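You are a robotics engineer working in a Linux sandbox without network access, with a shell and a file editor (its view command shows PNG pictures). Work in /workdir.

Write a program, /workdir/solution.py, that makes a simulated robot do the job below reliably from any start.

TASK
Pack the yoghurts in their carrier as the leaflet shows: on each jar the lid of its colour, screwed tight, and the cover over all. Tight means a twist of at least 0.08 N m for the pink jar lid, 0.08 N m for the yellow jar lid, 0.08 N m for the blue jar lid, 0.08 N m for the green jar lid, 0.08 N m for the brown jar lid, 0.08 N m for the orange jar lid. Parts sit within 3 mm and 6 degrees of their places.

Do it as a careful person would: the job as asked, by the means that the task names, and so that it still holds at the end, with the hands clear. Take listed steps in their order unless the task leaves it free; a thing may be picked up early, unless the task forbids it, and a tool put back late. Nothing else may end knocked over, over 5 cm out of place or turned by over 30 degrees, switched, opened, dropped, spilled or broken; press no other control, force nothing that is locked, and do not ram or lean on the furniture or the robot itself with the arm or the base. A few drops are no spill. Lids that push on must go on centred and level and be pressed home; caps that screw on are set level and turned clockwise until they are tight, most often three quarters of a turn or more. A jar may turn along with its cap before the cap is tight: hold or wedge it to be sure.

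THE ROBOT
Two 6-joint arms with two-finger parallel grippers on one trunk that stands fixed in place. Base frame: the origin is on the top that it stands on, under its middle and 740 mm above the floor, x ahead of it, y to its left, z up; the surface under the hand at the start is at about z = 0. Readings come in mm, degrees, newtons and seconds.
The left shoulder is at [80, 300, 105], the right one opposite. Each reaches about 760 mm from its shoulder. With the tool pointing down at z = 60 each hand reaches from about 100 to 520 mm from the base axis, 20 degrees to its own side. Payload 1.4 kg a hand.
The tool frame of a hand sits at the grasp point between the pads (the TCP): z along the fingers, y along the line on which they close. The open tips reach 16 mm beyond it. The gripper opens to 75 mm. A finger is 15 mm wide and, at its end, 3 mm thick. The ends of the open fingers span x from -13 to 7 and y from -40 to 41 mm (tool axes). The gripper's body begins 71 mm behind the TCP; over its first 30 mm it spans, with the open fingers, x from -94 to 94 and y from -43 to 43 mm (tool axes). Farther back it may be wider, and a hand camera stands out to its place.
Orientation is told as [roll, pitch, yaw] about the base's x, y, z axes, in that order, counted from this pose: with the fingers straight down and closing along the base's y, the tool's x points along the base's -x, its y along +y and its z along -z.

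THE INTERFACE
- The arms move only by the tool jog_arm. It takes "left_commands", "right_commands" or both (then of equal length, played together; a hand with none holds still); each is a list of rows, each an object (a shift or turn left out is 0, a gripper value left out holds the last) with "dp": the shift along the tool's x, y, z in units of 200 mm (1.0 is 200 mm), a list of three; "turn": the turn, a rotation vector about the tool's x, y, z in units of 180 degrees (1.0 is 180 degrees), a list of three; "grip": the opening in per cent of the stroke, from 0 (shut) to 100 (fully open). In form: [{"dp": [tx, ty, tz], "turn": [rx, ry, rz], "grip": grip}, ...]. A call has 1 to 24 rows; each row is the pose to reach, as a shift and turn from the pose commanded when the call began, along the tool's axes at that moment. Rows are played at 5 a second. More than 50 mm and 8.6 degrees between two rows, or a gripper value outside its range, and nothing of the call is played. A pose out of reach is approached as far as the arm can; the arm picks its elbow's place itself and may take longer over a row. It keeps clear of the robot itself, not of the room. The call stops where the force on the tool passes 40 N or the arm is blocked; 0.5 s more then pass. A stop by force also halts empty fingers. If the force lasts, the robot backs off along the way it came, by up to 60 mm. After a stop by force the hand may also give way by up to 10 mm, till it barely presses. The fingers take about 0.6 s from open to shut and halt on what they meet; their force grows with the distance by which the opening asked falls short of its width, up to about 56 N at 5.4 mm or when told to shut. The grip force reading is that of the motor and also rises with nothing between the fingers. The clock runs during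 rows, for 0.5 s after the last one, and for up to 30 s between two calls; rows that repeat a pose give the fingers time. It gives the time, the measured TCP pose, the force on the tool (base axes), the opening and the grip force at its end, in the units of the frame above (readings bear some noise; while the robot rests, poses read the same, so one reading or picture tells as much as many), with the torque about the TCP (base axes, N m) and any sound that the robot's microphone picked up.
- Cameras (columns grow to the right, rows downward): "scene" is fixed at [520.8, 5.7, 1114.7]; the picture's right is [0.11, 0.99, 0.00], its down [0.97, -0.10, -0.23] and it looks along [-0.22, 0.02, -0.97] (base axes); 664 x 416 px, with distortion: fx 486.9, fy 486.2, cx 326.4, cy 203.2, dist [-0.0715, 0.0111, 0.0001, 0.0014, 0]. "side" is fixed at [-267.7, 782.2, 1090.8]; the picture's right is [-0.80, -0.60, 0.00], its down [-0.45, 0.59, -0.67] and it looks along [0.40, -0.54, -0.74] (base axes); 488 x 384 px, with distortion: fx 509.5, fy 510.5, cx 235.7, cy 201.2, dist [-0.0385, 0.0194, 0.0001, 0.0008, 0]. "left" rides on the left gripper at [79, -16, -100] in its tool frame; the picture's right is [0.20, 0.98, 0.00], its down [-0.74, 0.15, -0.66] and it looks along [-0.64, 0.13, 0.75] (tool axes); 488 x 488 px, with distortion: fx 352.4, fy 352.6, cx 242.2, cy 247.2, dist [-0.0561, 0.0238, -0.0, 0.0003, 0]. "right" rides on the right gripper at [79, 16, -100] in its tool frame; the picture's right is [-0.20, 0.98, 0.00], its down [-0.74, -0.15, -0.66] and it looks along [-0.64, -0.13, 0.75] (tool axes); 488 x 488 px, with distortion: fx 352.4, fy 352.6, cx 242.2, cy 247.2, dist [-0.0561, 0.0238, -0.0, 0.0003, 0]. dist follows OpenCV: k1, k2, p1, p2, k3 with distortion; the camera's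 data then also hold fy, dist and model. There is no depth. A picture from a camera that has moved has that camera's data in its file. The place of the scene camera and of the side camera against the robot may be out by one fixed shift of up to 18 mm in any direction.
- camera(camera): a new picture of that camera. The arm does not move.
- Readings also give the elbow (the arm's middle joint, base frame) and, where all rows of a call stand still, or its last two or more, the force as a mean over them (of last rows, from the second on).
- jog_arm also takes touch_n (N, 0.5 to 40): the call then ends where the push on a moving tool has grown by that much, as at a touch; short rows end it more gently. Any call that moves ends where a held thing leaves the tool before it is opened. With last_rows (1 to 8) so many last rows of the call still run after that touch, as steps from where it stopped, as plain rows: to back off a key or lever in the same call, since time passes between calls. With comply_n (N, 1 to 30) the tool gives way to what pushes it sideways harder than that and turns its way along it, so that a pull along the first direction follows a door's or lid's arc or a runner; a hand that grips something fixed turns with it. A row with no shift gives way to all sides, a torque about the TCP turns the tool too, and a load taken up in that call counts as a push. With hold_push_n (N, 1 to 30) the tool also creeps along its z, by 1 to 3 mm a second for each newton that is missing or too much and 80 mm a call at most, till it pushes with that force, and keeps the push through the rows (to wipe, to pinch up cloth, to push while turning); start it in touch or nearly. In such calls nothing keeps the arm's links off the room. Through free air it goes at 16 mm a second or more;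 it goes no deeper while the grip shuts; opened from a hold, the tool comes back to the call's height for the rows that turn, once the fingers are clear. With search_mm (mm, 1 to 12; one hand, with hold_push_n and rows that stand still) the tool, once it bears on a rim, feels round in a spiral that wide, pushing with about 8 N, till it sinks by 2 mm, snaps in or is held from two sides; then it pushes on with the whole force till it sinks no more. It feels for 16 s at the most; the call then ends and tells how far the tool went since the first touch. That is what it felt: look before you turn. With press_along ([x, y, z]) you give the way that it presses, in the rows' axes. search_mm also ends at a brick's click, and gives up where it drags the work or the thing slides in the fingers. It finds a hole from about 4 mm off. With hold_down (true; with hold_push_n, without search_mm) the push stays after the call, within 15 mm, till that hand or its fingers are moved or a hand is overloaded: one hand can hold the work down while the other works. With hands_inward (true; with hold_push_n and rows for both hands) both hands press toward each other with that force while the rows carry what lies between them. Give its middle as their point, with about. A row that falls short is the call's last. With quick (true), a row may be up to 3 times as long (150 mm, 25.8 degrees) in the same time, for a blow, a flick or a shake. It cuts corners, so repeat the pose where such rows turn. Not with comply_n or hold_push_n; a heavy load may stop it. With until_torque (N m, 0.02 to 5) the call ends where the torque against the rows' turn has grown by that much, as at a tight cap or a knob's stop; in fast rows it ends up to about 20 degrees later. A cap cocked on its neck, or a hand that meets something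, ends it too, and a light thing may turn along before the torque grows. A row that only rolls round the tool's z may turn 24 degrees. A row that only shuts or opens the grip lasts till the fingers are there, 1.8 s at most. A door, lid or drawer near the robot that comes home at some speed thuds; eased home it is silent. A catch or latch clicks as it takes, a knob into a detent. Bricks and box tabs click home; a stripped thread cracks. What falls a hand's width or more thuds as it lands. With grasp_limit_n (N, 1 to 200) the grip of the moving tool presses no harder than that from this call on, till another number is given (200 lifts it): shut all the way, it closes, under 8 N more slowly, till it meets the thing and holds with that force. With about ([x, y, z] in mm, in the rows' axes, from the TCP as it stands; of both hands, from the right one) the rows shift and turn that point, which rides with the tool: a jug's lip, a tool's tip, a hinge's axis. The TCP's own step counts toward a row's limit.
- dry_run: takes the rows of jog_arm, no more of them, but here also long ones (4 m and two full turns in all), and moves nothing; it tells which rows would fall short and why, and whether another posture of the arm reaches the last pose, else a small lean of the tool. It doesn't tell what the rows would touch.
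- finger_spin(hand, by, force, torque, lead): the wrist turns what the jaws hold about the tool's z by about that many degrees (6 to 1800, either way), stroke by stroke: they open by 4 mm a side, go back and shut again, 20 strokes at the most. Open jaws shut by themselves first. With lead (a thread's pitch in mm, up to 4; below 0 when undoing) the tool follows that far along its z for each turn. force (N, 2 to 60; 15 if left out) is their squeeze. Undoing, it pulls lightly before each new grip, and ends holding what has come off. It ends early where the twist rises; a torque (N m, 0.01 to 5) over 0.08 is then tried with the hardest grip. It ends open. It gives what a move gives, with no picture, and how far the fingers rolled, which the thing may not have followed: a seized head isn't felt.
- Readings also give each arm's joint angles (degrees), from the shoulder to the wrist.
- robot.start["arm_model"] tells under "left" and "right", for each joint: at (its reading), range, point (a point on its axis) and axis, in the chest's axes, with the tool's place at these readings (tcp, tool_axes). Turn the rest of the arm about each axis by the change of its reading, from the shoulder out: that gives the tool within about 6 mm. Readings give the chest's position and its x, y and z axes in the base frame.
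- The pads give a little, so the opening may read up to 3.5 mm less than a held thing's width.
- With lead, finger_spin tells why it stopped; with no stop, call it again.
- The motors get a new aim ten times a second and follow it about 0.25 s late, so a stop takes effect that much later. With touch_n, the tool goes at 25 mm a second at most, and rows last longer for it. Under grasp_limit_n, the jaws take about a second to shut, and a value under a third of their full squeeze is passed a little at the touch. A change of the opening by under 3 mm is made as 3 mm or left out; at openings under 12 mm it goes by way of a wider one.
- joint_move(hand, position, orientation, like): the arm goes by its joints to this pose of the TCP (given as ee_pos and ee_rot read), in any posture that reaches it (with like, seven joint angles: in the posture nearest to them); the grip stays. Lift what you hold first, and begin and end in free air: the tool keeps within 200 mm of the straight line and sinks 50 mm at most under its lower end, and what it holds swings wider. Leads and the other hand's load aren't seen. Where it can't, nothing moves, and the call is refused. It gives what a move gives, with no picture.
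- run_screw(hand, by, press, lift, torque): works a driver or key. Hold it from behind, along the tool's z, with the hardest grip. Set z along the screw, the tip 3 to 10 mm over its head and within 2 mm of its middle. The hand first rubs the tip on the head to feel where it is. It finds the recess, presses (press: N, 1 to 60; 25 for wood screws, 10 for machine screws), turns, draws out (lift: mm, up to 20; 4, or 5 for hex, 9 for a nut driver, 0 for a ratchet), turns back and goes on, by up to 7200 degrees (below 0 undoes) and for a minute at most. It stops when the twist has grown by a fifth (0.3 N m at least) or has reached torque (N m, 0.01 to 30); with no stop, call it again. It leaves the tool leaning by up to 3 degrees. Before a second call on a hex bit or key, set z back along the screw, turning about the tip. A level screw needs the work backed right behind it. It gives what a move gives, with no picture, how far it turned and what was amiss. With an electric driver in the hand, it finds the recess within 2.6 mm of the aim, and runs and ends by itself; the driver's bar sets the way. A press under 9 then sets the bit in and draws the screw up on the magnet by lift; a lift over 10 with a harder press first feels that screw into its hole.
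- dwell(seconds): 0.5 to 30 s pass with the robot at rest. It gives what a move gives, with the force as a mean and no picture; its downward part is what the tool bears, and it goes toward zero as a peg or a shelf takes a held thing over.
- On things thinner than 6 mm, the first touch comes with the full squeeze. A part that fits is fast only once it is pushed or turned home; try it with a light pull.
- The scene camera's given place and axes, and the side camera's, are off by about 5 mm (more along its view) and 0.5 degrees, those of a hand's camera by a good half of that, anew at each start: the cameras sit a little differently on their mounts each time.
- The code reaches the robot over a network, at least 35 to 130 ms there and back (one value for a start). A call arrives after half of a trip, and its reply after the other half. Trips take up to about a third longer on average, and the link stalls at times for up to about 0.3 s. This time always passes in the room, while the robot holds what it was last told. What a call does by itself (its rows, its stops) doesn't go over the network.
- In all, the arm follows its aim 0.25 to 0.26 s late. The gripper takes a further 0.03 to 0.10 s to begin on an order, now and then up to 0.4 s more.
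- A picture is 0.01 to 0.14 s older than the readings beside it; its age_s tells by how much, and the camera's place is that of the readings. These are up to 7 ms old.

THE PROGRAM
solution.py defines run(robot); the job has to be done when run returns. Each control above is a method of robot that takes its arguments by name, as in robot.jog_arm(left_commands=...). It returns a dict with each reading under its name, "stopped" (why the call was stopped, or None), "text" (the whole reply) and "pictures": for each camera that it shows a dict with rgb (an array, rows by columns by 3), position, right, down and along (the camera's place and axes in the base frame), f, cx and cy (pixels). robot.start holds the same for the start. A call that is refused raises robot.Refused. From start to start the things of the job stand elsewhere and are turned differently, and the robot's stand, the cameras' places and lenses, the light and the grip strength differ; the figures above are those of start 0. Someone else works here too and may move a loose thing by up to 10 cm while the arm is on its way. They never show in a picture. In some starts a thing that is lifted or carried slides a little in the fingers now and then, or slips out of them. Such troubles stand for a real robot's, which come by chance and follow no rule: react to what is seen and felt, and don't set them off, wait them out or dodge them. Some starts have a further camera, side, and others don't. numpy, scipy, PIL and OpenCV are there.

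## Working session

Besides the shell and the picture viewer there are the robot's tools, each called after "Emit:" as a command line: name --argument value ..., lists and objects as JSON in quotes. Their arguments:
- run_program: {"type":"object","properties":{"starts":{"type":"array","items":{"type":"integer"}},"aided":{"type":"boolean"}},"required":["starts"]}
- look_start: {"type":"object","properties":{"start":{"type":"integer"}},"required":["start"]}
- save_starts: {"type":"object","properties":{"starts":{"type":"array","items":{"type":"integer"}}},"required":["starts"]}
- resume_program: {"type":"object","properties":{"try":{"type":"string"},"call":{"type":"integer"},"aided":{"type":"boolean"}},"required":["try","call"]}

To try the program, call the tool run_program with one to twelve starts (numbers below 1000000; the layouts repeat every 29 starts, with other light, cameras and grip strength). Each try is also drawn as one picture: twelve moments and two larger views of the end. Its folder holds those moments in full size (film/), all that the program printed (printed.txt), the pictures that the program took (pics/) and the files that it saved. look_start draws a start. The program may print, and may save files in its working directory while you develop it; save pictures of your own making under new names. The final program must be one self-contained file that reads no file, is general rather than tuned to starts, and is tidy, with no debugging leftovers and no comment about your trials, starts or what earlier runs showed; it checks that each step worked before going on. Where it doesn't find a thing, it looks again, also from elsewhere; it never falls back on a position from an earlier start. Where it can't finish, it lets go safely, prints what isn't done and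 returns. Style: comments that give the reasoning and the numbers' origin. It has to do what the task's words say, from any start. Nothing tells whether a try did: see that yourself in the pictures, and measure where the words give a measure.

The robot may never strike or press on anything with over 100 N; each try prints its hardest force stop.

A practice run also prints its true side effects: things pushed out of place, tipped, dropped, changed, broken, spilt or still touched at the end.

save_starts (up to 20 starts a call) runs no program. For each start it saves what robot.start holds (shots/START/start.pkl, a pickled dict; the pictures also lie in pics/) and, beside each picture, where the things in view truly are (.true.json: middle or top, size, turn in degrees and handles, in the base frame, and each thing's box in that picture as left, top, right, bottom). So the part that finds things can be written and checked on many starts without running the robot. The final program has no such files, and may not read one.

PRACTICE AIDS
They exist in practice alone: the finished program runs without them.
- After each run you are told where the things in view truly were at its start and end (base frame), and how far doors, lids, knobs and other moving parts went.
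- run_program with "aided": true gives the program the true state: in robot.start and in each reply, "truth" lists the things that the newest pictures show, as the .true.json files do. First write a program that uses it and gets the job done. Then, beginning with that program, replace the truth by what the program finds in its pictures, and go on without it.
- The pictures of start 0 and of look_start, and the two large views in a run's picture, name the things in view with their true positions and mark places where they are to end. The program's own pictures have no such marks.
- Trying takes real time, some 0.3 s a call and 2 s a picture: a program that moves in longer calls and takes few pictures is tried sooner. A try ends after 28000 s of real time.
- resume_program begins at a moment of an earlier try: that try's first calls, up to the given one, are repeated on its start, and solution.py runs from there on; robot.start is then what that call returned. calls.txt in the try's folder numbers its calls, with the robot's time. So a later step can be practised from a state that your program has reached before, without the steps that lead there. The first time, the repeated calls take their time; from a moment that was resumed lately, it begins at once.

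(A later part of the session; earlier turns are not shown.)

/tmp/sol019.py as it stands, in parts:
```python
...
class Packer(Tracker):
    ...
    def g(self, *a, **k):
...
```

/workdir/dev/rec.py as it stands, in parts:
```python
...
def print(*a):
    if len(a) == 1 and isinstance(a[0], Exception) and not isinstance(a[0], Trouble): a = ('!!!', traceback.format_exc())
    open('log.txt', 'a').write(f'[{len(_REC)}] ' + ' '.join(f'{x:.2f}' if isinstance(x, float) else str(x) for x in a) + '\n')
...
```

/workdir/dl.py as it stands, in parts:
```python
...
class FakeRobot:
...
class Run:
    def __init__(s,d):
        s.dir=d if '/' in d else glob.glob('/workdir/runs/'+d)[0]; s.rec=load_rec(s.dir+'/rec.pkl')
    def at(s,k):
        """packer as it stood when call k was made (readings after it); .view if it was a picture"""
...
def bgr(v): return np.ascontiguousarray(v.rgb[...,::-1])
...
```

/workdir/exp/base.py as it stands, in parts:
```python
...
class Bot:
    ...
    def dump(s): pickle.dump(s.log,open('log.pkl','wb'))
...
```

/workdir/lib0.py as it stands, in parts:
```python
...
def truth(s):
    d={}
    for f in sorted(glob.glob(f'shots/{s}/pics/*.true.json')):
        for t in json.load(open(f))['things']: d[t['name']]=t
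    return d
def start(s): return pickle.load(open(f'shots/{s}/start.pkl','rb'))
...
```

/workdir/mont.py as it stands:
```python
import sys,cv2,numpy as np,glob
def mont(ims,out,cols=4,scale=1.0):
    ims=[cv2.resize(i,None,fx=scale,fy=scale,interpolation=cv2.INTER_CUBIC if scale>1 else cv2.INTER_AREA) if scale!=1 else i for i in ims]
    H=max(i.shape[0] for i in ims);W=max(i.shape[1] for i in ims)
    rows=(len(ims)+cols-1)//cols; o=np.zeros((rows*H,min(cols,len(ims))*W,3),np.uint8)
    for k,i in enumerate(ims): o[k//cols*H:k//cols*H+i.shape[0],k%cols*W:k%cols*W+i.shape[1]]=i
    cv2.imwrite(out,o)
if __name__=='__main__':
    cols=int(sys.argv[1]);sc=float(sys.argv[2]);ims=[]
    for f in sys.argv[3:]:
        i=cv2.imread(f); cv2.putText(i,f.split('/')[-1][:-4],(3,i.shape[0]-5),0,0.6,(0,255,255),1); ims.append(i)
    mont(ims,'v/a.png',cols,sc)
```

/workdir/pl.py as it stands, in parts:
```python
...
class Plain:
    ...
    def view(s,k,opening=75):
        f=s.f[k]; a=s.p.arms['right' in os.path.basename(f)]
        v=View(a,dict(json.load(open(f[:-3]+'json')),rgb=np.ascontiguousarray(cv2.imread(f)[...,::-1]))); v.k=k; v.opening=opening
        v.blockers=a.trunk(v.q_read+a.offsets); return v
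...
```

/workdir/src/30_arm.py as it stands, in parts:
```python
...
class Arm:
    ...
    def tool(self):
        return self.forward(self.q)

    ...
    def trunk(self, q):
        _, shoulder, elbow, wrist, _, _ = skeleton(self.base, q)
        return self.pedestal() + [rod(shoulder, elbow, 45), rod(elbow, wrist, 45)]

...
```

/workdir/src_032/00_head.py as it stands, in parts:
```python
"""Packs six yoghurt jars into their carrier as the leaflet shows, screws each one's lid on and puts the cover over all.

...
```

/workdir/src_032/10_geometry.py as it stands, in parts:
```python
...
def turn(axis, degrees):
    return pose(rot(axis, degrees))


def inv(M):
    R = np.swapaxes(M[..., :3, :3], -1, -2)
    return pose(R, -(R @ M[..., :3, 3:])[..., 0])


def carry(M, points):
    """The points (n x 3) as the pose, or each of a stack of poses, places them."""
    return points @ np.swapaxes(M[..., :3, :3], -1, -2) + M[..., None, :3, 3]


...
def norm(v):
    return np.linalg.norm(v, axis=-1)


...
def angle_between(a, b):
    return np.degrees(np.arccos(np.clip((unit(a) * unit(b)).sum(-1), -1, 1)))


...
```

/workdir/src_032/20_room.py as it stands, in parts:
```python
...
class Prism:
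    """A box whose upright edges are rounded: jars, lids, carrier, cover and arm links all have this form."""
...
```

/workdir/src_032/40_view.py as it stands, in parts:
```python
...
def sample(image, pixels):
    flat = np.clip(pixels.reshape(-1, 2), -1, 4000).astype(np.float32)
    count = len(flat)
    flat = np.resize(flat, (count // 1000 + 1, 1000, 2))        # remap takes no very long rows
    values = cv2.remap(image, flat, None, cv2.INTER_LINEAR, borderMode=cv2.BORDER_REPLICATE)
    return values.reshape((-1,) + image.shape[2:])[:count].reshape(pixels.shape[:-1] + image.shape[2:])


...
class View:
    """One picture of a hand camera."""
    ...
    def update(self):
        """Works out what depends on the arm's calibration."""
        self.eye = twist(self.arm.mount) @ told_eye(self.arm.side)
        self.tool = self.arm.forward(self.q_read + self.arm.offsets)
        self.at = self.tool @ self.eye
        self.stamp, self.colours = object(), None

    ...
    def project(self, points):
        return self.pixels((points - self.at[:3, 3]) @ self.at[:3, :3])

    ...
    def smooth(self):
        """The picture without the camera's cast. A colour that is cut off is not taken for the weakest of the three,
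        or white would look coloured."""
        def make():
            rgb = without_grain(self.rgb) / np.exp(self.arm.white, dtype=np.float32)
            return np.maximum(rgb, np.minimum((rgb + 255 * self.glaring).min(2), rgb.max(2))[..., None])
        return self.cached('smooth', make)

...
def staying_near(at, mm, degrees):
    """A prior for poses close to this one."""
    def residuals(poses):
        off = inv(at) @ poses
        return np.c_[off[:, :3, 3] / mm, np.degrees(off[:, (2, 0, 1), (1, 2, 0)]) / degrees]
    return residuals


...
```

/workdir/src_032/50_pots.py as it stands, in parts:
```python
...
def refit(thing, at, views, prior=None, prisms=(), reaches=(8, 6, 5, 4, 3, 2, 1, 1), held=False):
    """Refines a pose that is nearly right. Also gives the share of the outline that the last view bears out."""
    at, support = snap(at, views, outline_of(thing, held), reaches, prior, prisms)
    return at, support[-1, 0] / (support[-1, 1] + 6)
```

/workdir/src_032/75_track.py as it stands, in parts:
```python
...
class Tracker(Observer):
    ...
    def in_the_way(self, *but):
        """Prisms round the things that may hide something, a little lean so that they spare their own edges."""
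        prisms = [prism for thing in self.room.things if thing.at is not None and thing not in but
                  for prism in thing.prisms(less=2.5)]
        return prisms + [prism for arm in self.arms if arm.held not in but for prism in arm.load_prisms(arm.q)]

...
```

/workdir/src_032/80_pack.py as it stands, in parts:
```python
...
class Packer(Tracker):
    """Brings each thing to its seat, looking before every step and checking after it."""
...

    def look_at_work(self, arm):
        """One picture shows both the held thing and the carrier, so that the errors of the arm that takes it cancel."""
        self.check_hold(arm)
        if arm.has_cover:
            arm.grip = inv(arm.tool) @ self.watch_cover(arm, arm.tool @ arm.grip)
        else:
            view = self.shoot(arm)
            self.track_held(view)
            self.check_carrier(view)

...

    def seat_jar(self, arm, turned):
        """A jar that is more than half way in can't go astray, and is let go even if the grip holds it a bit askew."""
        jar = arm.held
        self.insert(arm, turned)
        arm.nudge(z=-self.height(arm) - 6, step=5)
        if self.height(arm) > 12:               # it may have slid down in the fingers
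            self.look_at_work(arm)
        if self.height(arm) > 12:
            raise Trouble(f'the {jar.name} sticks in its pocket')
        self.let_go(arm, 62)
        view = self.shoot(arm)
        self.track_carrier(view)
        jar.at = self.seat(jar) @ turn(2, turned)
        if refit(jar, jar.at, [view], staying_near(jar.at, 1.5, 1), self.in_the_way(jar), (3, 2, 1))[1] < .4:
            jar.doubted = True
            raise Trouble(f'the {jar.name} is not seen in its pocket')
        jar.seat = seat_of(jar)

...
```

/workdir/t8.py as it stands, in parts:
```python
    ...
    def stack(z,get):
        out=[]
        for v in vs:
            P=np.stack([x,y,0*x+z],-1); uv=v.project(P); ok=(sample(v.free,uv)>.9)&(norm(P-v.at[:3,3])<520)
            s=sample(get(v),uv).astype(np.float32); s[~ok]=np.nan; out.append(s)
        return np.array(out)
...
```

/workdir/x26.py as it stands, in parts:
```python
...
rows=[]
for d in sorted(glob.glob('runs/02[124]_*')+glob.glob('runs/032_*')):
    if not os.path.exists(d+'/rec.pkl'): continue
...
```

View /workdir/m258.png

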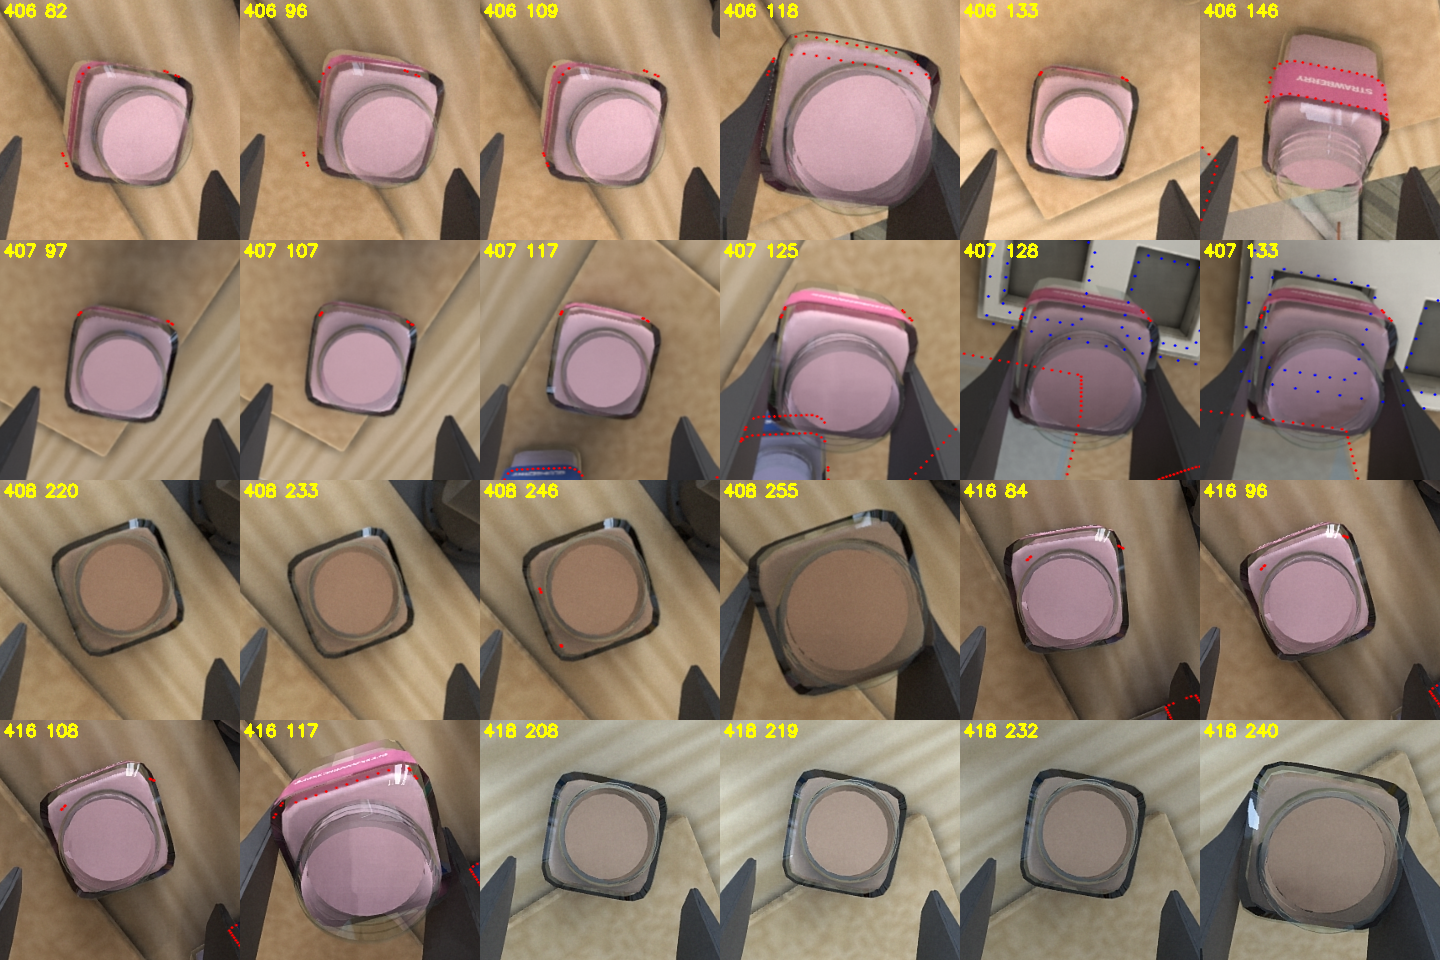

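```bash
cd /workdir && cat src/40_view.py
```

```text
# ---------------------------------------------------------------- pictures

def told_eye(side):
    """The told pose of a hand camera in the tool frame (x right, y down, z along its view)."""
    return twist((78.6, -16.2, -99., -34.33, -27.98, 74.72) if side > 0 else (78.6, 16.3, -99.4, -29.49, -36.2, 96.87))


def sample(image, pixels):
    flat = np.clip(pixels.reshape(-1, 2), -1, 4000).astype(np.float32)
    count = len(flat)
    flat = np.resize(flat, (count // 1000 + 1, 1000, 2))        # remap takes no very long rows
    values = cv2.remap(image, flat, None, cv2.INTER_LINEAR, borderMode=cv2.BORDER_REPLICATE)
    return values.reshape((-1,) + image.shape[2:])[:count].reshape(pixels.shape[:-1] + image.shape[2:])


def without_grain(rgb):
    return cv2.GaussianBlur(rgb.astype(np.float32), (0, 0), .7)


# Measured tints. Each spreads along a line, from its glossy to its shaded look.
TINTS = {'pink': ((.45, .22), (.68, .3)), 'yellow': ((.06, -.6), (.2, -1.5)), 'blue': ((-.16, .42), (-.47, .7)),
         'green': ((-.4, -.5), (-.7, -.72)), 'brown': ((.26, -.06), (.44, -.38)), 'orange': ((.42, -.55), (.66, -1.15)),
         'sheen': ((.33, -.17), (.45, -.5)), 'grey to wood': ((-.15, .18), (.21, -.3)),
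         'berry yoghurts': ((-.01, .28), (.19, .08)), 'green and yellow yoghurt': ((-.05, -.23), (.06, -.3)),
         'chocolate yoghurt': ((.15, -.1), (.24, -.22))}


def off_line(tints, start, end):
    x, y, (dx, dy) = tints[..., 0] - start[0], tints[..., 1] - start[1], (end[0] - start[0], end[1] - start[1])
    along = np.clip((x * dx + y * dy) / (dx * dx + dy * dy), 0, 1)
    return np.hypot(x - along * dx, y - along * dy)


class View:
    """One picture of a hand camera."""

    recent = collections.OrderedDict()          # images made from pictures; keeping all would fill the memory

    def __init__(self, arm, picture, blockers=()):
        self.arm, self.opening = arm, arm.width
        if arm.held and arm.held.kind == 'lid':
            self.opening += 6                   # its flanks show just in front of the fingers and must not be masked
        self.blockers = list(blockers)          # prisms round the parts of the robot that hide things from it
        self.rgb = picture['rgb']
        self.focal = np.array([picture['f'], picture.get('fy', picture['f'])])
        self.centre = np.array([picture['cx'], picture['cy']])
        self.distortion = np.asarray(picture.get('dist', np.zeros(5)), float)
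        told = pose(np.c_[picture['right'], picture['down'], picture['along']], picture['position'])
        self.q_read = inverse(arm.told_base, told @ inv(told_eye(arm.side)))
        self.update()

    def update(self):
        """Works out what depends on the arm's calibration."""
        self.eye = twist(self.arm.mount) @ told_eye(self.arm.side)
        self.tool = self.arm.forward(self.q_read + self.arm.offsets)
        self.at = self.tool @ self.eye
        self.stamp, self.colours = object(), None

    def pixels(self, points):
        """Where points given in the camera's frame show in the picture."""
        xy = points[..., :2] / np.maximum(points[..., 2:], 1)
        x, y = xy[..., 0], xy[..., 1]
        k1, k2, p1, p2 = self.distortion[:4]
        r2 = np.minimum(x * x + y * y, 2)       # beyond the picture's corners the polynomial means nothing
        k = 1 + k1 * r2 + k2 * r2 * r2
        bent = np.stack([x * k + 2 * p1 * x * y + p2 * (r2 + 2 * x * x),
                         y * k + p1 * (r2 + 2 * y * y) + 2 * p2 * x * y], -1)
        return np.where(points[..., 2:] > 1, bent * self.focal + self.centre, -1000.)

    def project(self, points):
        return self.pixels((points - self.at[:3, 3]) @ self.at[:3, :3])

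    def rays(self, pixels):
        K = np.array([[self.focal[0], 0, self.centre[0]], [0, self.focal[1], self.centre[1]], [0, 0, 1]])
        xy = cv2.undistortPoints(np.reshape(pixels, (-1, 1, 2)).astype(float), K, self.distortion)[:, 0]
        return np.c_[xy, np.ones(len(xy))] @ self.at[:3, :3].T

    def on_level(self, pixels, z):
        """The points at height z that show at these pixels."""
        rays = self.rays(pixels)
        return self.at[:3, 3] + rays * ((z - self.at[2, 3]) / np.minimum(rays[:, 2], -1e-3))[:, None]

    def cached(self, key, make):
        key = self.stamp, key
        View.recent[key] = image = View.recent.pop(key) if key in View.recent else make()
        if len(View.recent) > 45:
            View.recent.popitem(last=False)
        return image

    def hand_mask(self):
        """1 where the picture shows the room, 0 on the fingers, their rail and the picture's rim."""
        mask = np.zeros(self.rgb.shape[:2], np.uint8)
        mask[2:-2, 2:-2] = 1
        parts = [np.array([(x, sign * (self.opening / 2 + y), z) for z, least, thickness in pair
                           for x in (least, FINGER_EDGE) for y in (0, thickness)])
                 for sign in (-1, 1) for pair in zip(FINGER[:-1], FINGER[1:])]
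        parts.append(np.array(combinations((-94, 9), (-62, 62), (-70, -100))).T)
        for corners in parts:
            seen = self.pixels(carry(inv(self.eye), corners))
            hull = cv2.convexHull(np.round(seen).astype(np.int32))
            cv2.fillConvexPoly(mask, hull, 0)
            cv2.polylines(mask, [hull], True, 0, 5 if self.arm.mount.any() else 24)
        return mask.astype(np.float32)

    @property
    def free(self):
        return self.cached('free', self.hand_mask)

    @property
    def glaring(self):
        """1 for each colour of a pixel that the camera has cut off at its limit."""
        return self.cached('glaring', lambda: np.clip((without_grain(self.rgb) - 243) / 7, 0, 1))

    @property
    def smooth(self):
        """The picture without the camera's cast. A colour that is cut off is not taken for the weakest of the three,
        or white would look coloured."""
        def make():
            rgb = without_grain(self.rgb) / np.exp(self.arm.white, dtype=np.float32)
            return np.maximum(rgb, np.minimum((rgb + 255 * self.glaring).min(2), rgb.max(2))[..., None])
        return self.cached('smooth', make)

    @property
    def lightness(self):
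        """High on white things only, whatever the exposure: the log of the weakest colour."""
        return self.cached('lightness', lambda: np.log(self.smooth.min(2) + 20))

    @property
    def tint(self):
        """The logs of red and of blue over green: zero on white, and much the same in light and shade."""
        def make():
            logs = np.log(self.smooth + 4)
            return logs[..., ::2] - logs[..., 1:2]
        return self.cached('tint', make)

    @property
    def blueness(self):
        return self.cached('blueness', lambda: self.tint[..., 1] - self.tint[..., 0])

    def likeness(self, pixels):
        """1 where the picture looks as it does at these pixels, in colour and lightness."""
        logs = self.cached('logs', lambda: np.log(self.smooth + 10))
        look = np.round(20 * np.median(sample(logs, pixels), 0)) / 20
        return self.cached(tuple(look), lambda: np.exp(-5 * ((logs - look) ** 2).sum(2)))

    def sort_colours(self):
        away = {key: off_line(self.tint, *ends) for key, ends in TINTS.items()}
        # A colour that is cut off may truly be stronger: orange, for one, looks yellow without all of its red.
        lacking = self.glaring[..., ::2] - self.glaring[..., 1:2]
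        cut = lacking.any(2)
        for key, more in itertools.product(POCKETS, (.12, .25)):
            tints = self.tint[cut] + more * lacking[cut]
            away[key][cut] = np.minimum(away[key][cut], off_line(tints, *TINTS[key]) + .2 * more)
        # Orange under a sheen has the tint of brown, but brown is darker than most of a picture.
        bright = np.log((self.smooth[..., 0] + 4) / np.float32(np.percentile(self.smooth[::4, ::4, 0] + 4, 75)))
        away['brown'] += .6 * np.maximum(bright + .2, 0)
        away['orange'] = np.minimum(away['orange'], away.pop('sheen') + .6 * np.maximum(-bright, 0))
        first = second = np.full_like(bright, np.inf)
        for values in away.values():
            first, second = np.minimum(first, values), np.minimum(second, np.maximum(first, values))
        for key in POCKETS:
            other = np.where(away[key] > first, first, second)
            yield key, (255 * np.clip(1.8 * other / (other + away[key] + .01) - .45, 0, 1)).astype(np.uint8)

    def colour(self, name):
        """1 where the picture has the colour of this lid and label, falling to 0 toward any other known tint."""
        self.colours = self.colours or dict(self.sort_colours())
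        return self.cached(name, lambda: self.colours[name] / np.float32(255))


def sweet_poses(arm, target, distances):
    """Tool poses from which the camera sees the target in the part of its picture that the fingers leave free."""
    target = np.asarray(target, float)
    outward = target - arm.base
    bearing, slant, spin, distance = combinations(np.arange(-180, 180, 20), (0, 12, 24, 36, 48, 60),
                                                  np.arange(-180, 180, 30), distances)
    ray = rot(2, np.degrees(np.arctan2(outward[1], outward[0])) + bearing) @ rot(1, -slant)
    R = ray @ rot(2, spin) @ DOWN @ rot(1, 21)  # that part lies 21 degrees off the tool's z
    camera = target + distance[:, None] * ray[..., 2]
    return pose(R, camera - R @ told_eye(arm.side)[:3, 3])


# ---------------------------------------------------------------- fitting a shape's edges to pictures

class Edges:
    """Points on edges of a shape, in its own frame, with each edge's direction and a way toward the side on which
    the image is high. A step of less than `least` in the image counts as no edge.

    With `sharp`, any change of colour in the picture counts as a step as long as the image is high beside it."""

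    def __init__(self, points, along, inward, image, least, weight=1., sharp=False):
        self.points, self.along, self.inward = points, along, inward
        self.image, self.least, self.weight, self.sharp = image, least, weight, sharp


def hidden(view, points, prisms):
    """Which points lie behind one of the prisms. Each line of sight is probed where it passes the prism."""
    way, length = unit(view.at[:3, 3] - points), norm(view.at[:3, 3] - points)
    result = np.zeros(len(points), bool)
    for prism in [*prisms, *view.blockers]:
        offset, size = prism.at[:3, 3] - points, norm(prism.half)
        along = (offset * way).sum(1)
        near = np.flatnonzero((norm(offset - along[:, None] * way) < size) & (along > -size) & ~result)
        if len(near):
            steps = np.clip(along[near, None] + np.linspace(-size, size, 19), 4, length[near, None])
            result[near] = (prism.distance(points[near, None] + way[near, None] * steps[..., None]) < 1.5).any(1)
    return result


def seek_edges(view, at, edges, reach, prisms):
    """Looks across each edge for the steepest step within reach (pixels).

    Gives the points that can be seen, the pixels of their steps, the normals there, and which have a step."""
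    points = carry(at, edges.points)
    pixels = view.project(points)
    along = unit(view.project(points + edges.along @ at[:3, :3].T) - pixels)
    normals = along[:, ::-1] * [1, -1]
    inward = view.project(points + edges.inward @ at[:3, :3].T) - pixels
    normals *= np.where((inward * normals).sum(1) < 0, -1, 1)[:, None]
    pitch = max(.5, reach / 8)
    offsets = np.arange(-round(reach / pitch) - 3, round(reach / pitch) + 4) * pitch
    across = pixels[:, None] + offsets[:, None] * normals[:, None]
    free = sample(view.free, across) > .99
    seen = free[:, abs(offsets) < 2.1].all(1) & ~hidden(view, points, prisms)
    profile = sample(edges.image, across)
    steps = profile[:, 4:] - profile[:, :-4]
    if edges.sharp:
        rgb = sample(view.smooth, across)
        inner = sample(edges.image, across[:, 4:] + normals[:, None])
        steps = inner * norm(rgb[:, 4:] - rgb[:, :-4]) / (rgb.mean((1, 2)) + 20)[:, None]
    steps *= free[:, 4:] & free[:, :-4]
    offsets = offsets[2:-2]
    k = 1 + (steps * (1 - .4 * (offsets / reach) ** 2))[:, 1:-1].argmax(1)          # prefer the nearer of two steps
    before, peak, after = (steps[np.arange(len(k)), k + d] for d in (-1, 0, 1))
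    offset = offsets[k] + pitch * np.clip(.5 * (before - after) / np.minimum(before - 2 * peak + after, -1e-6), -1, 1)
    return edges.points[seen], (pixels + offset[:, None] * normals)[seen], normals[seen], (peak > edges.least)[seen]


NUDGES = np.array([twist(x) for x in np.r_[np.zeros((1, 6)), .1 * np.eye(6)]])


def snap(at, views, outline, reaches, prior=None, prisms=()):
    """Moves a pose until the shape's edges lie on steps in the views, searching ever less far (reaches, in mm).

    outline(at, view) lists the shape's Edges; prior(poses) gives further residuals, in standard deviations. The
    last view is trusted; calibration leaves each of the others about 2 mm off against it.
    Returns the pose, and for each view how many edge points lie on a step and how many can be seen."""
    shifts = np.zeros((len(views), 3))
    stiffness = np.r_[[.004] * 6, [1 / 2 ** 2] * (shifts.size - 3), [1e6] * 3]
    for reach in reaches:
        found = []
        for k, view in enumerate(views):
            own = at @ shift(*shifts[k])
            far = max(reach * view.focal[0] / max(norm(at[:3, 3] - view.at[:3, 3]), 60), 2)         # in pixels
            found += [(k, far, edges.weight, *seek_edges(view, own, edges, far, prisms))
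                      for edges in outline(own, view) if len(edges.points)]
        for _ in range(3):
            near = at @ NUDGES
            parts = [] if prior is None else [(len(views) - 1, prior(near))]
            for k, far, weight, points, steps, normals, good in found:
                pixels = views[k].project(carry(near, points[good] + shifts[k]))
                miss = ((pixels - steps[good]) * normals[good]).sum(-1)
                # Errors along an edge are alike, so a point is trusted to 1.5 pixels only; far ones are outliers.
                parts.append((k, miss * weight / 1.5 / np.sqrt(1 + (miss[0] / (.25 * far)) ** 2)))
            curvature, gradient = np.diag(stiffness), stiffness * np.r_[np.zeros(6), shifts.ravel()]
            for k, rows in parts:
                slopes = np.zeros((len(stiffness), rows.shape[1]))
                slopes[:6] = (rows[1:] - rows[0]) / .1
                slopes[6 + 3 * k:9 + 3 * k] = slopes[:3]
                curvature += slopes @ slopes.T
                gradient += slopes @ rows[0]
            step = -np.linalg.solve(curvature, gradient)
            at, shifts = at @ twist(step[:6]), shifts + step[6:].reshape(-1, 3)
    support = np.zeros((len(views), 2))
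    for k, far, weight, points, steps, normals, good in found:
        miss = ((views[k].project(carry(at, points + shifts[k])) - steps) * normals).sum(-1)
        support[k] += weight * np.array([(good & (abs(miss) < .6 * far)).sum(), len(points)])
    return at, support


def staying_near(at, mm, degrees):
    """A prior for poses close to this one."""
    def residuals(poses):
        off = inv(at) @ poses
        return np.c_[off[:, :3, 3] / mm, np.degrees(off[:, (2, 0, 1), (1, 2, 0)]) / degrees]
    return residuals


def rectangle(half_x, half_y, z, spacing, middle=(0, 0)):
    """Points along a level rectangle's sides, with the outward normals there."""
    points, normals = [], []
    for normal in np.array([(1, 0), (-1, 0), (0, 1), (0, -1)]):
        half = abs(normal[::-1]) @ (half_x, half_y)
        for t in np.linspace(5 - half, half - 5, max(int(2 * half / spacing), 2)):
            points.append((*(middle + normal * (half_x, half_y) + t * abs(normal[::-1])), z))
            normals.append((*normal, 0.))
    return np.array(points), np.array(normals)
```

```bash
cd /workdir && sed -n 1,135p src/20_room.py; grep -n "outline_of\|loop_outline" src/*.py
```

```text
# ---------------------------------------------------------------- shapes and clearances

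class Prism:
    """A box whose upright edges are rounded: jars, lids, carrier, cover and arm links all have this form."""

    def __init__(self, at, half, radius=0.):
        self.at, self.half, self.radius = at, np.asarray(half, float), radius

    def distance(self, points):
        local = abs((points - self.at[:3, 3]) @ self.at[:3, :3]) - self.half
        x, y, z = local[..., 0] + self.radius, local[..., 1] + self.radius, local[..., 2]
        across = np.hypot(np.maximum(x, 0), np.maximum(y, 0)) + np.minimum(np.maximum(x, y), 0) - self.radius
        return np.hypot(np.maximum(across, 0), np.maximum(z, 0)) + np.minimum(np.maximum(across, z), 0)

    def bounds(self):
        reach = abs(self.at[:3, :3]) @ (self.half - [self.radius, self.radius, 0])
        reach += self.radius * np.hypot(self.at[:3, 0], self.at[:3, 1])
        return self.at[:3, 3] - reach, self.at[:3, 3] + reach


def block(low, high):
    low, high = np.asarray(low, float), np.asarray(high, float)
    return Prism(pose(p=(low + high) / 2), (high - low) / 2)


def rod(a, b, radius):
    z = unit(b - a)
    x = unit(np.cross(z, np.eye(3)[np.argmin(abs(z))]))
    return Prism(pose(np.c_[x, np.cross(z, x), z], (a + b) / 2), (radius, radius, norm(b - a) / 2 + radius), radius)


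AMPLE = 30.                                     # a gap wider than this is of no further interest


def gaps(balls, prisms):
    """The gap between each ball (x, y, z, radius) and the nearest prism."""
    flat = balls.reshape(-1, 4)
    x, y, z, radius = np.ascontiguousarray(flat.T)
    reach, gap = radius + AMPLE, np.full(len(flat), AMPLE)
    under = z - reach
    for prism in prisms:
        low, high = prism.bounds()
        near = np.flatnonzero(under < high[2])
        for values, axis in (y, 1), (x, 0), (z, 2):
            v, r = values[near], reach[near]
            near = near[(v + r > low[axis]) & (v - r < high[axis])]
        gap[near] = np.minimum(gap[near], prism.distance(flat[near, :3]) - radius[near])
    return gap.reshape(balls.shape[:-1])


# A finger's cross sections in the tool frame, measured in hand-camera pictures: z, least x, thickness. The other
# edge runs straight at x = 7.
FINGER = np.array([[16, -4, 2.5], [14, -5, 3], [0, -18, 8], [-22, -36, 14.5], [-42, -55, 19.5], [-58, -88, 26]])
FINGER_EDGE = 7.
FULL_OPENING = 75.


def hand_balls(side, opening):
    """Balls that cover the hand, in the tool frame. The first ten are the finger tips."""
    balls = []
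    for z, count in (14, 2), (6, 3), (-5, 3), (-19, 3), (-35, 4), (-53, 4):
        least, thickness = (np.interp(-z, -FINGER[:, 0], FINGER[:, k]) for k in (1, 2))
        r = max(thickness / 2, 2)
        balls += [(x, sign * (opening / 2 + r), z, r)
                  for x in np.linspace(least + r, FINGER_EDGE - r, count) for sign in (-1, 1)]
    balls += [(x, y, -83, 16) for x in (-81, -56, -31, -5) for y in (-30, 0, 30)]         # the fingers' rail
    balls += [(-44, 0, z, 34) for z in (-115, -150, -185)]                                # gripper and roll motors
    balls += [(95, -18 * side, -113, 20), (60, -12 * side, -122, 14), (20, -6 * side, -122, 14)]    # camera, stalk
    return np.array(balls, float)


TIPS = slice(0, 10)


def place_balls(M, balls):
    centres = carry(M, balls[:, :3])
    return np.concatenate([centres, np.broadcast_to(balls[:, 3:], centres.shape[:-1] + (1,))], -1)


def link_balls(base, q):
    """Balls that cover the arm from the elbow's bracket to the wrist motors, with some millimetres to spare."""
    _, _, elbow, wrist, hub, ahead = skeleton(base, q)
    centres = [hub + 45 * ahead, hub + 80 * ahead] + [elbow + t * (wrist - elbow) for t in (0, .25, .5, .75, 1)]
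    centres, radii = np.stack(centres, -2), np.c_[[36., 36, 84, 62, 54, 48, 48]]
    return np.concatenate([centres, np.broadcast_to(radii, centres.shape[:-1] + (1,))], -1)


# The things of the job, as measured in pictures. Each pose lies in the middle of the thing's bounding box, with z up
# when it stands upright.
JAR_HALF = np.array([25., 25., 37.5])
LID_RADIUS, LID_HALF = 24., 8.
CARRIER_HALF = np.array([118., 82., 18.])
COVER_HALF = np.array([116., 80., 44.])
BOARD_HALF = np.array([170., 400., 6.])
TABLE_WIDTH, WALL_GAP = 916., 10.               # the table's left edge is open, and the wall runs along its right one
COVER_BODY, COVER_BAR = Prism(shift(z=-11), (115.8, 79.8, 33)), Prism(shift(z=34), (29.6, 8.2, 10))
SHAPES = {'jar': [Prism(shift(z=-7.5), (25, 25, 30), 8), Prism(shift(z=29), (21, 21, 8.5), 21)],
          'lid': [Prism(pose(), (LID_RADIUS, LID_RADIUS, LID_HALF), LID_RADIUS)],
          'carrier': [Prism(pose(), CARRIER_HALF)], 'cover': [COVER_BODY, COVER_BAR]}
PERIODS = {'jar': 90, 'lid': 15, 'carrier': 180, 'cover': 180}      # turns after which each is alike; any, for a lid


def ball_grid(radius, *values):
    centres = np.array(combinations(*values), float).T
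    return np.c_[centres, np.full(len(centres), radius)]


BALLS = {'jar': ball_grid(16, (-12, 12), (-12, 12), (-24, 0, 22)),
         'lid': ball_grid(10, (-12, 0, 12), (-12, 0, 12), [0]),
         'cover': np.r_[ball_grid(12, np.linspace(-106, 106, 9), (-70, 70), [-34]),
                        ball_grid(12, (-106, 106), (-42, -14, 14, 42), [-34]),
                        ball_grid(12, (-106, 0, 106), (-70, 0, 70), [12])]}


class Thing:
    def __init__(self, kind, colour=None):
        self.kind, self.colour = kind, colour
        self.name = f'{colour} {kind}' if colour else kind
        self.at = None                          # its pose, while that is known and no hand holds it
        self.seat = None                        # its pose in the carrier's frame, once it is packed
        self.turned, self.tight = 0., False     # for a lid on its jar
        self.doubted, self.doubts = False, 0
        self.evidence = 0.                      # how sure it is that a jar's mouth is at its +z end
        self.misses = 0                         # how often it has failed to go in since it was taken
        self.losses = 0                         # how often the whole table was searched for it in vain
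        self.tried = []                         # the arms and tool poses with which taking it has failed

    @property
    def done(self):
        return self.tight if self.kind == 'lid' else self.seat is not None

    def doubt(self):
        """Marks it for a fresh look and try. If two such looks found it where it was, it is just hard to see."""
src/50_pots.py:66:def loop_outline(kind, colour, held=False):
src/50_pots.py:216:    fits = [snap(at, views, loop_outline('lid', colour), (4, 3, 2, 1, 1)) for at in starts]
src/50_pots.py:223:    band, support = snap(band, views, loop_outline('jar', colour), (4, 3, 2, 1, 1))
src/50_pots.py:256:def outline_of(thing, held=False):
src/50_pots.py:260:    outline = loop_outline(thing.kind, thing.colour, held)
src/50_pots.py:275:    at, support = snap(at, views, outline_of(thing, held), reaches, prior, prisms)
src/75_track.py:48:        parts = [edges for thing in self.packed() for edges in moved_edges(outline_of(thing), at, thing.seat, view)]
```

```bash
cd /workdir && sed -n 135,165p src/20_room.py && cat > mktop.py <<'E'
from dl import *
import sys
out=[]; rnd=np.random.default_rng(0)
for d in sorted(glob.glob('runs/02[124]_*')+glob.glob('runs/03[24]_*'))[int(sys.argv[1])::2]:
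    if not os.path.exists(d+'/rec.pkl'): continue
    r=Run(d); truth={}
    for k,e in enumerate(r.rec):
        for t in e.get('reply',{}).get('truth') or []: truth[t['name']]=t
        tag=e.get('tag','')
        if e['control']!='camera' or not (tag.endswith(('take','look_at_work','pack','seat_jar'))): continue
        side=list(e['pics'])[0]; st=e['state']; A=st['arms'][side]; pic=e['pics'][side]
        held=A['held']
        if held and 'jar' not in held: continue
        cam=np.array(pic['position']); names=[held] if held else [n for n,v in st['things'].items() if 'jar' in n and v[0] is not None and norm(v[0][:3,3]-cam)<215 and (v[1] is None)]
        if not names: continue
        p=None
        for n in names:
            if p is None: p=r.at(k)
            v=p.view; t=p.by[n]; at=v.tool@v.arm.grip if held else t.at
            if not held and abs((inv(v.tool)@at)[1,3])>15: continue
            ang=angle_between(v.at[:3,3]-at[:3,3],at[:3,2])
            if ang>55 or (ang>34 and rnd.random()>.2): continue
            out.append(dict(run=d[5:],k=k,name=n,held=bool(held),at=at,ang=ang,tag=tag,side=side,pic=pic,arm=A,opening=v.opening,truth=truth.get(n.replace(' jar',' yoghurt jar')),prisms=[(x.at,x.half,x.radius) for x in p.in_the_way(t)],floor=p.room.board))
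    print(d,len(out),flush=True); del r
pickle.dump(out,open(f'top{sys.argv[1]}.pkl','wb'))
E
(python3 mktop.py 0 | tail -1 & python3 mktop.py 1 | tail -1; wait); ls -la top*.pkl
```

```text
        """Marks it for a fresh look and try. If two such looks found it where it was, it is just hard to see."""
        if self.doubts < 2:
            self.doubted, self.doubts, self.tried = True, self.doubts + 1, []

    def prisms(self, at=None, less=0.):
        at = self.at if at is None else at
        return [Prism(at @ part.at, part.half - less, max(part.radius - less, 0)) for part in SHAPES[self.kind]]

    def alike(self, at, before):
        """Of the poses in which the thing looks as at the first, the one turned most like the second."""
        angle = heading(inv(at) @ before)
        return at @ turn(2, angle if self.kind == 'lid' else angle - wrap(angle, PERIODS[self.kind]))

    def side_held(self, grip):
        """The normal of the side that is most like the closing line; grip is the thing's pose in the tool frame."""
        normal = unit(grip[1, :3] * (1, 1, 0))
        return normal if self.kind == 'lid' else np.sign(normal) * (np.arange(3) == np.argmax(abs(normal)))

    def askew(self, grip):
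        return angle_between(self.side_held(grip), grip[1, :3])

    def squared(self, grip):
        """The nearest pose in the hand in which the pads lie flat on the thing's sides."""
        axis = unit(np.cross(self.side_held(grip), grip[1, :3]))
        return shift(y=-grip[1, 3]) @ grip @ twist(np.r_[0, 0, 0, self.askew(grip) * axis])


class Room:
    """What the arms must keep clear of."""

    def __init__(self):
runs/034_start420 252
runs/034_start422 202
-rw-r--r-- 1 agent agent 67426621 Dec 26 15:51 top0.pkl
-rw-r--r-- 1 agent agent 86983055 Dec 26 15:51 top1.pkl
```

```bash
cd /workdir && cat > tl.py <<'E'
from dl import *
S=pickle.load(open('/workdir/top0.pkl','rb'))+pickle.load(open('/workdir/top1.pkl','rb'))
P=Packer(FakeRobot(pickle.load(open('/workdir/shots/0/start.pkl','rb')))); BY={t.name:t for t in P.room.things}
def load(s):
    a=P.arms[s['side']=='right']; a.__dict__.update(s['arm']); a.held=a.held and BY[a.held]; P.link.readings[a.name+'_gripper_width']=s['opening']
    v=View(a,dict(s['pic'],rgb=cv2.imdecode(s['pic']['rgb'],1))); v.k=s['k']; v.blockers=a.trunk(v.q_read+a.offsets); P.room.board=s['floor']
    return v,BY[s['name']],[Prism(*x) for x in s['prisms']]
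E
cat > x30.py <<'E'
from tl import *
print(len(S),np.histogram([s['ang'] for s in S if not s['held']],np.arange(0,60,5))[0],np.histogram([s['ang'] for s in S if s['held']],np.arange(0,60,5))[0])
hs=np.arange(14,40,2.); g=np.arange(-140,141)/4; X,Y=np.meshgrid(g,g); acc=np.zeros((len(hs),)+X.shape); n=0; G=acc.copy()
for s in S:
    if not 24<s['ang']<45: continue
    v,t,pr=load(s); at,share=refit(t,s['at'],[v],staying_near(s['at'],3,1),pr,(3,2,1,1))
    if share<.7: continue
    c=(inv(at)@v.at)[:2,3]; at=at@turn(2,90*round(np.degrees(np.arctan2(c[1],c[0]))/90)+90)
    L=np.log(v.smooth.mean(2)+15)
    for i,h in enumerate(hs):
        im=sample(L,v.project(carry(at,np.stack([X,Y,h+0*X],-1).reshape(-1,3)))).reshape(X.shape); acc[i]+=im-im[120:160,120:160].mean()
    n+=1
print(n); ims=[]
for i,h in enumerate(hs):
    im=cv2.cvtColor(np.clip(200+acc[i]/n*190,0,255).astype(np.uint8),cv2.COLOR_GRAY2BGR); cv2.putText(im,f'{h}',(3,16),0,.55,(0,255,255),2); ims.append(im)
    a=acc[i]/n; col=a[:,110:170].mean(1); row=a[110:170].mean(0)
    d=np.gradient(col)*4; e=np.gradient(row)*4
    f=lambda d,lo,hi,sg:(lambda m:(g[m][np.argmax(sg*d[m])],round((sg*d[m]).max(),2)))((g>lo)&(g<hi))
    print(h,'far in',f(d,12,20,-1),f(d,19,30,-1),'far out',f(d,20,32,1),'| near',f(d,-20,-12,1),f(d,-30,-19,1),f(d,-32,-20,-1),'| side',f(e,12,20,-1),f(e,19,30,-1))
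mont(ims,'m259.png',5)
E
python3 x30.py
```

```text
454 [ 1 18 31 36 35 87  9 37 30  5 11] [ 0 28  2  1 15  4 23  6  2 65  8]
166
14.0 far in (np.float64(18.25), np.float64(0.0)) (np.float64(24.75), np.float64(0.12)) far out (np.float64(26.75), np.float64(0.07)) | near (np.float64(-12.25), np.float64(0.03)) (np.float64(-21.5), np.float64(0.28)) (np.float64(-24.25), np.float64(0.2)) | side (np.float64(17.25), np.float64(0.07)) (np.float64(23.0), np.float64(0.4))
16.0 far in (np.float64(15.75), np.float64(0.0)) (np.float64(23.5), np.float64(0.13)) far out (np.float64(25.25), np.float64(0.08)) | near (np.float64(-13.5), np.float64(0.03)) (np.float64(-22.25), np.float64(0.29)) (np.float64(-25.25), np.float64(0.22)) | side (np.float64(17.25), np.float64(0.08)) (np.float64(22.75), np.float64(0.43))
18.0 far in (np.float64(19.75), np.float64(0.01)) (np.float64(22.0), np.float64(0.13)) far out (np.float64(23.75), np.float64(0.08)) | near (np.float64(-15.0), np.float64(0.04)) (np.float64(-23.25), np.float64(0.27)) (np.float64(-26.25), np.float64(0.16)) | side (np.float64(17.0), np.float64(0.09)) (np.float64(22.5), np.float64(0.38))
20.0 far in (np.float64(19.75), np.float64(0.07)) (np.float64(20.75), np.float64(0.14)) far out (np.float64(22.25), np.float64(0.08)) | near (np.float64(-16.25), np.float64(0.04)) (np.float64(-24.25), np.float64(0.22)) (np.float64(-27.0), np.float64(0.09)) | side (np.float64(17.0), np.float64(0.11)) (np.float64(22.5), np.float64(0.37))
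22.0 far in (np.float64(19.25), np.float64(0.14)) (np.float64(19.25), np.float64(0.14)) far out (np.float64(21.0), np.float64(0.08)) | near (np.float64(-17.5), np.float64(0.04)) (np.float64(-25.0), np.float64(0.17)) (np.float64(-30.25), np.float64(0.11)) | side (np.float64(17.25), np.float64(0.12)) (np.float64(22.25), np.float64(0.35))
24.0 far in (np.float64(17.75), np.float64(0.14)) (np.float64(21.25), np.float64(0.01)) far out (np.float64(20.25), np.float64(0.04)) | near (np.float64(-18.5), np.float64(0.04)) (np.float64(-25.75), np.float64(0.13)) (np.float64(-31.25), np.float64(0.11)) | side (np.float64(17.25), np.float64(0.12)) (np.float64(22.25), np.float64(0.33))
26.0 far in (np.float64(16.25), np.float64(0.13)) (np.float64(19.75), np.float64(0.01)) far out (np.float64(21.0), np.float64(0.02)) | near (np.float64(-19.75), np.float64(0.04)) (np.float64(-26.25), np.float64(0.12)) (np.float64(-31.75), np.float64(0.07)) | side (np.float64(17.0), np.float64(0.11)) (np.float64(22.25), np.float64(0.3))
28.0 far in (np.float64(15.0), np.float64(0.11)) (np.float64(24.25), np.float64(0.01)) far out (np.float64(22.5), np.float64(0.02)) | near (np.float64(-19.75), np.float64(0.02)) (np.float64(-27.0), np.float64(0.11)) (np.float64(-25.0), np.float64(0.05)) | side (np.float64(16.0), np.float64(0.1)) (np.float64(22.0), np.float64(0.28))
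30.0 far in (np.float64(13.5), np.float64(0.1)) (np.float64(22.5), np.float64(0.01)) far out (np.float64(20.75), np.float64(0.02)) | near (np.float64(-13.25), np.float64(0.02)) (np.float64(-27.75), np.float64(0.1)) (np.float64(-25.75), np.float64(0.04)) | side (np.float64(17.25), np.float64(0.09)) (np.float64(22.0), np.float64(0.24))
32.0 far in (np.float64(12.25), np.float64(0.09)) (np.float64(21.0), np.float64(0.01)) far out (np.float64(26.75), np.float64(0.01)) | near (np.float64(-19.75), np.float64(0.01)) (np.float64(-28.5), np.float64(0.1)) (np.float64(-31.25), np.float64(0.03)) | side (np.float64(17.25), np.float64(0.1)) (np.float64(21.75), np.float64(0.2))
34.0 far in (np.float64(19.5), np.float64(0.01)) (np.float64(19.5), np.float64(0.01)) far out (np.float64(24.25), np.float64(0.02)) | near (np.float64(-15.0), np.float64(0.01)) (np.float64(-29.25), np.float64(0.1)) (np.float64(-27.25), np.float64(0.03)) | side (np.float64(17.25), np.float64(0.11)) (np.float64(21.75), np.float64(0.17))
36.0 far in (np.float64(18.0), np.float64(0.01)) (np.float64(20.25), np.float64(-0.0)) far out (np.float64(22.0), np.float64(0.01)) | near (np.float64(-15.5), np.float64(0.02)) (np.float64(-29.75), np.float64(0.09)) (np.float64(-26.75), np.float64(0.02)) | side (np.float64(17.25), np.float64(0.11)) (np.float64(21.5), np.float64(0.13))
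38.0 far in (np.float64(16.5), np.float64(0.01)) (np.float64(29.75), np.float64(-0.0)) far out (np.float64(25.0), np.float64(0.01)) | near (np.float64(-17.0), np.float64(0.02)) (np.float64(-29.75), np.float64(0.03)) (np.float64(-28.0), np.float64(0.03)) | side (np.float64(17.0), np.float64(0.11)) (np.float64(21.5), np.float64(0.1))
```

View /workdir/m259.png

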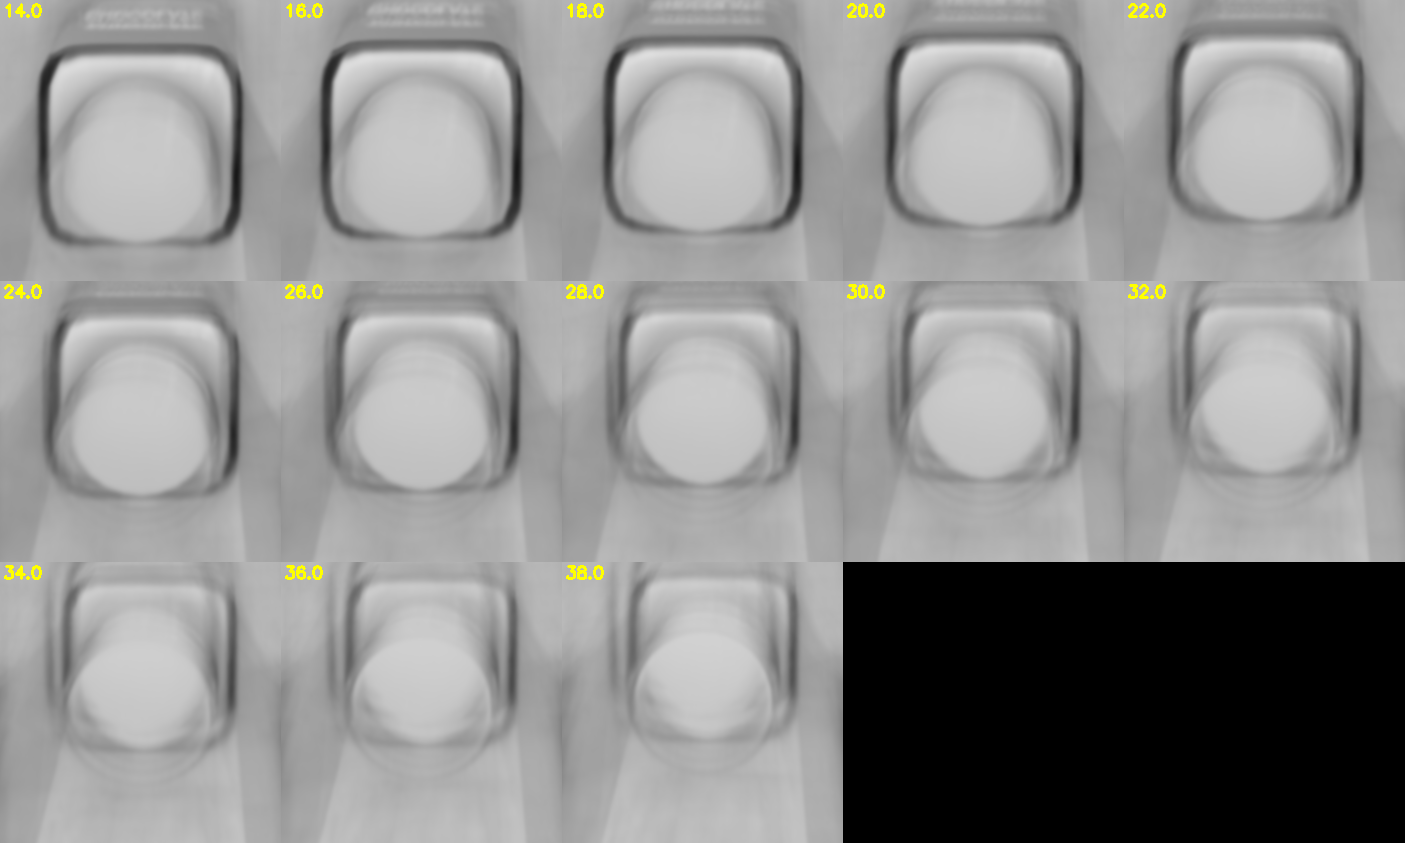

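```bash
cd /workdir && cat > x28.py <<'E'
from pl import *
r=Plain('033_start406')
ks=[k for k in r.ks if 205<k<330]
print(len(ks),ks)
ims=[]
for k in ks[:28]:
    v=r.view(k); im=cv2.resize(bgr(v),(280,280),interpolation=cv2.INTER_AREA); cv2.putText(im,f'{k}{v.arm.name[0]} z{v.tool[2,3]:.0f}',(3,16),0,.55,(0,255,255),2); ims.append(im)
mont(ims,'m260.png',7)
E
python3 x28.py
```

```text
26 [207, 211, 213, 219, 221, 225, 227, 235, 237, 242, 247, 255, 260, 268, 273, 281, 291, 294, 296, 303, 305, 311, 317, 320, 322, 325]
```

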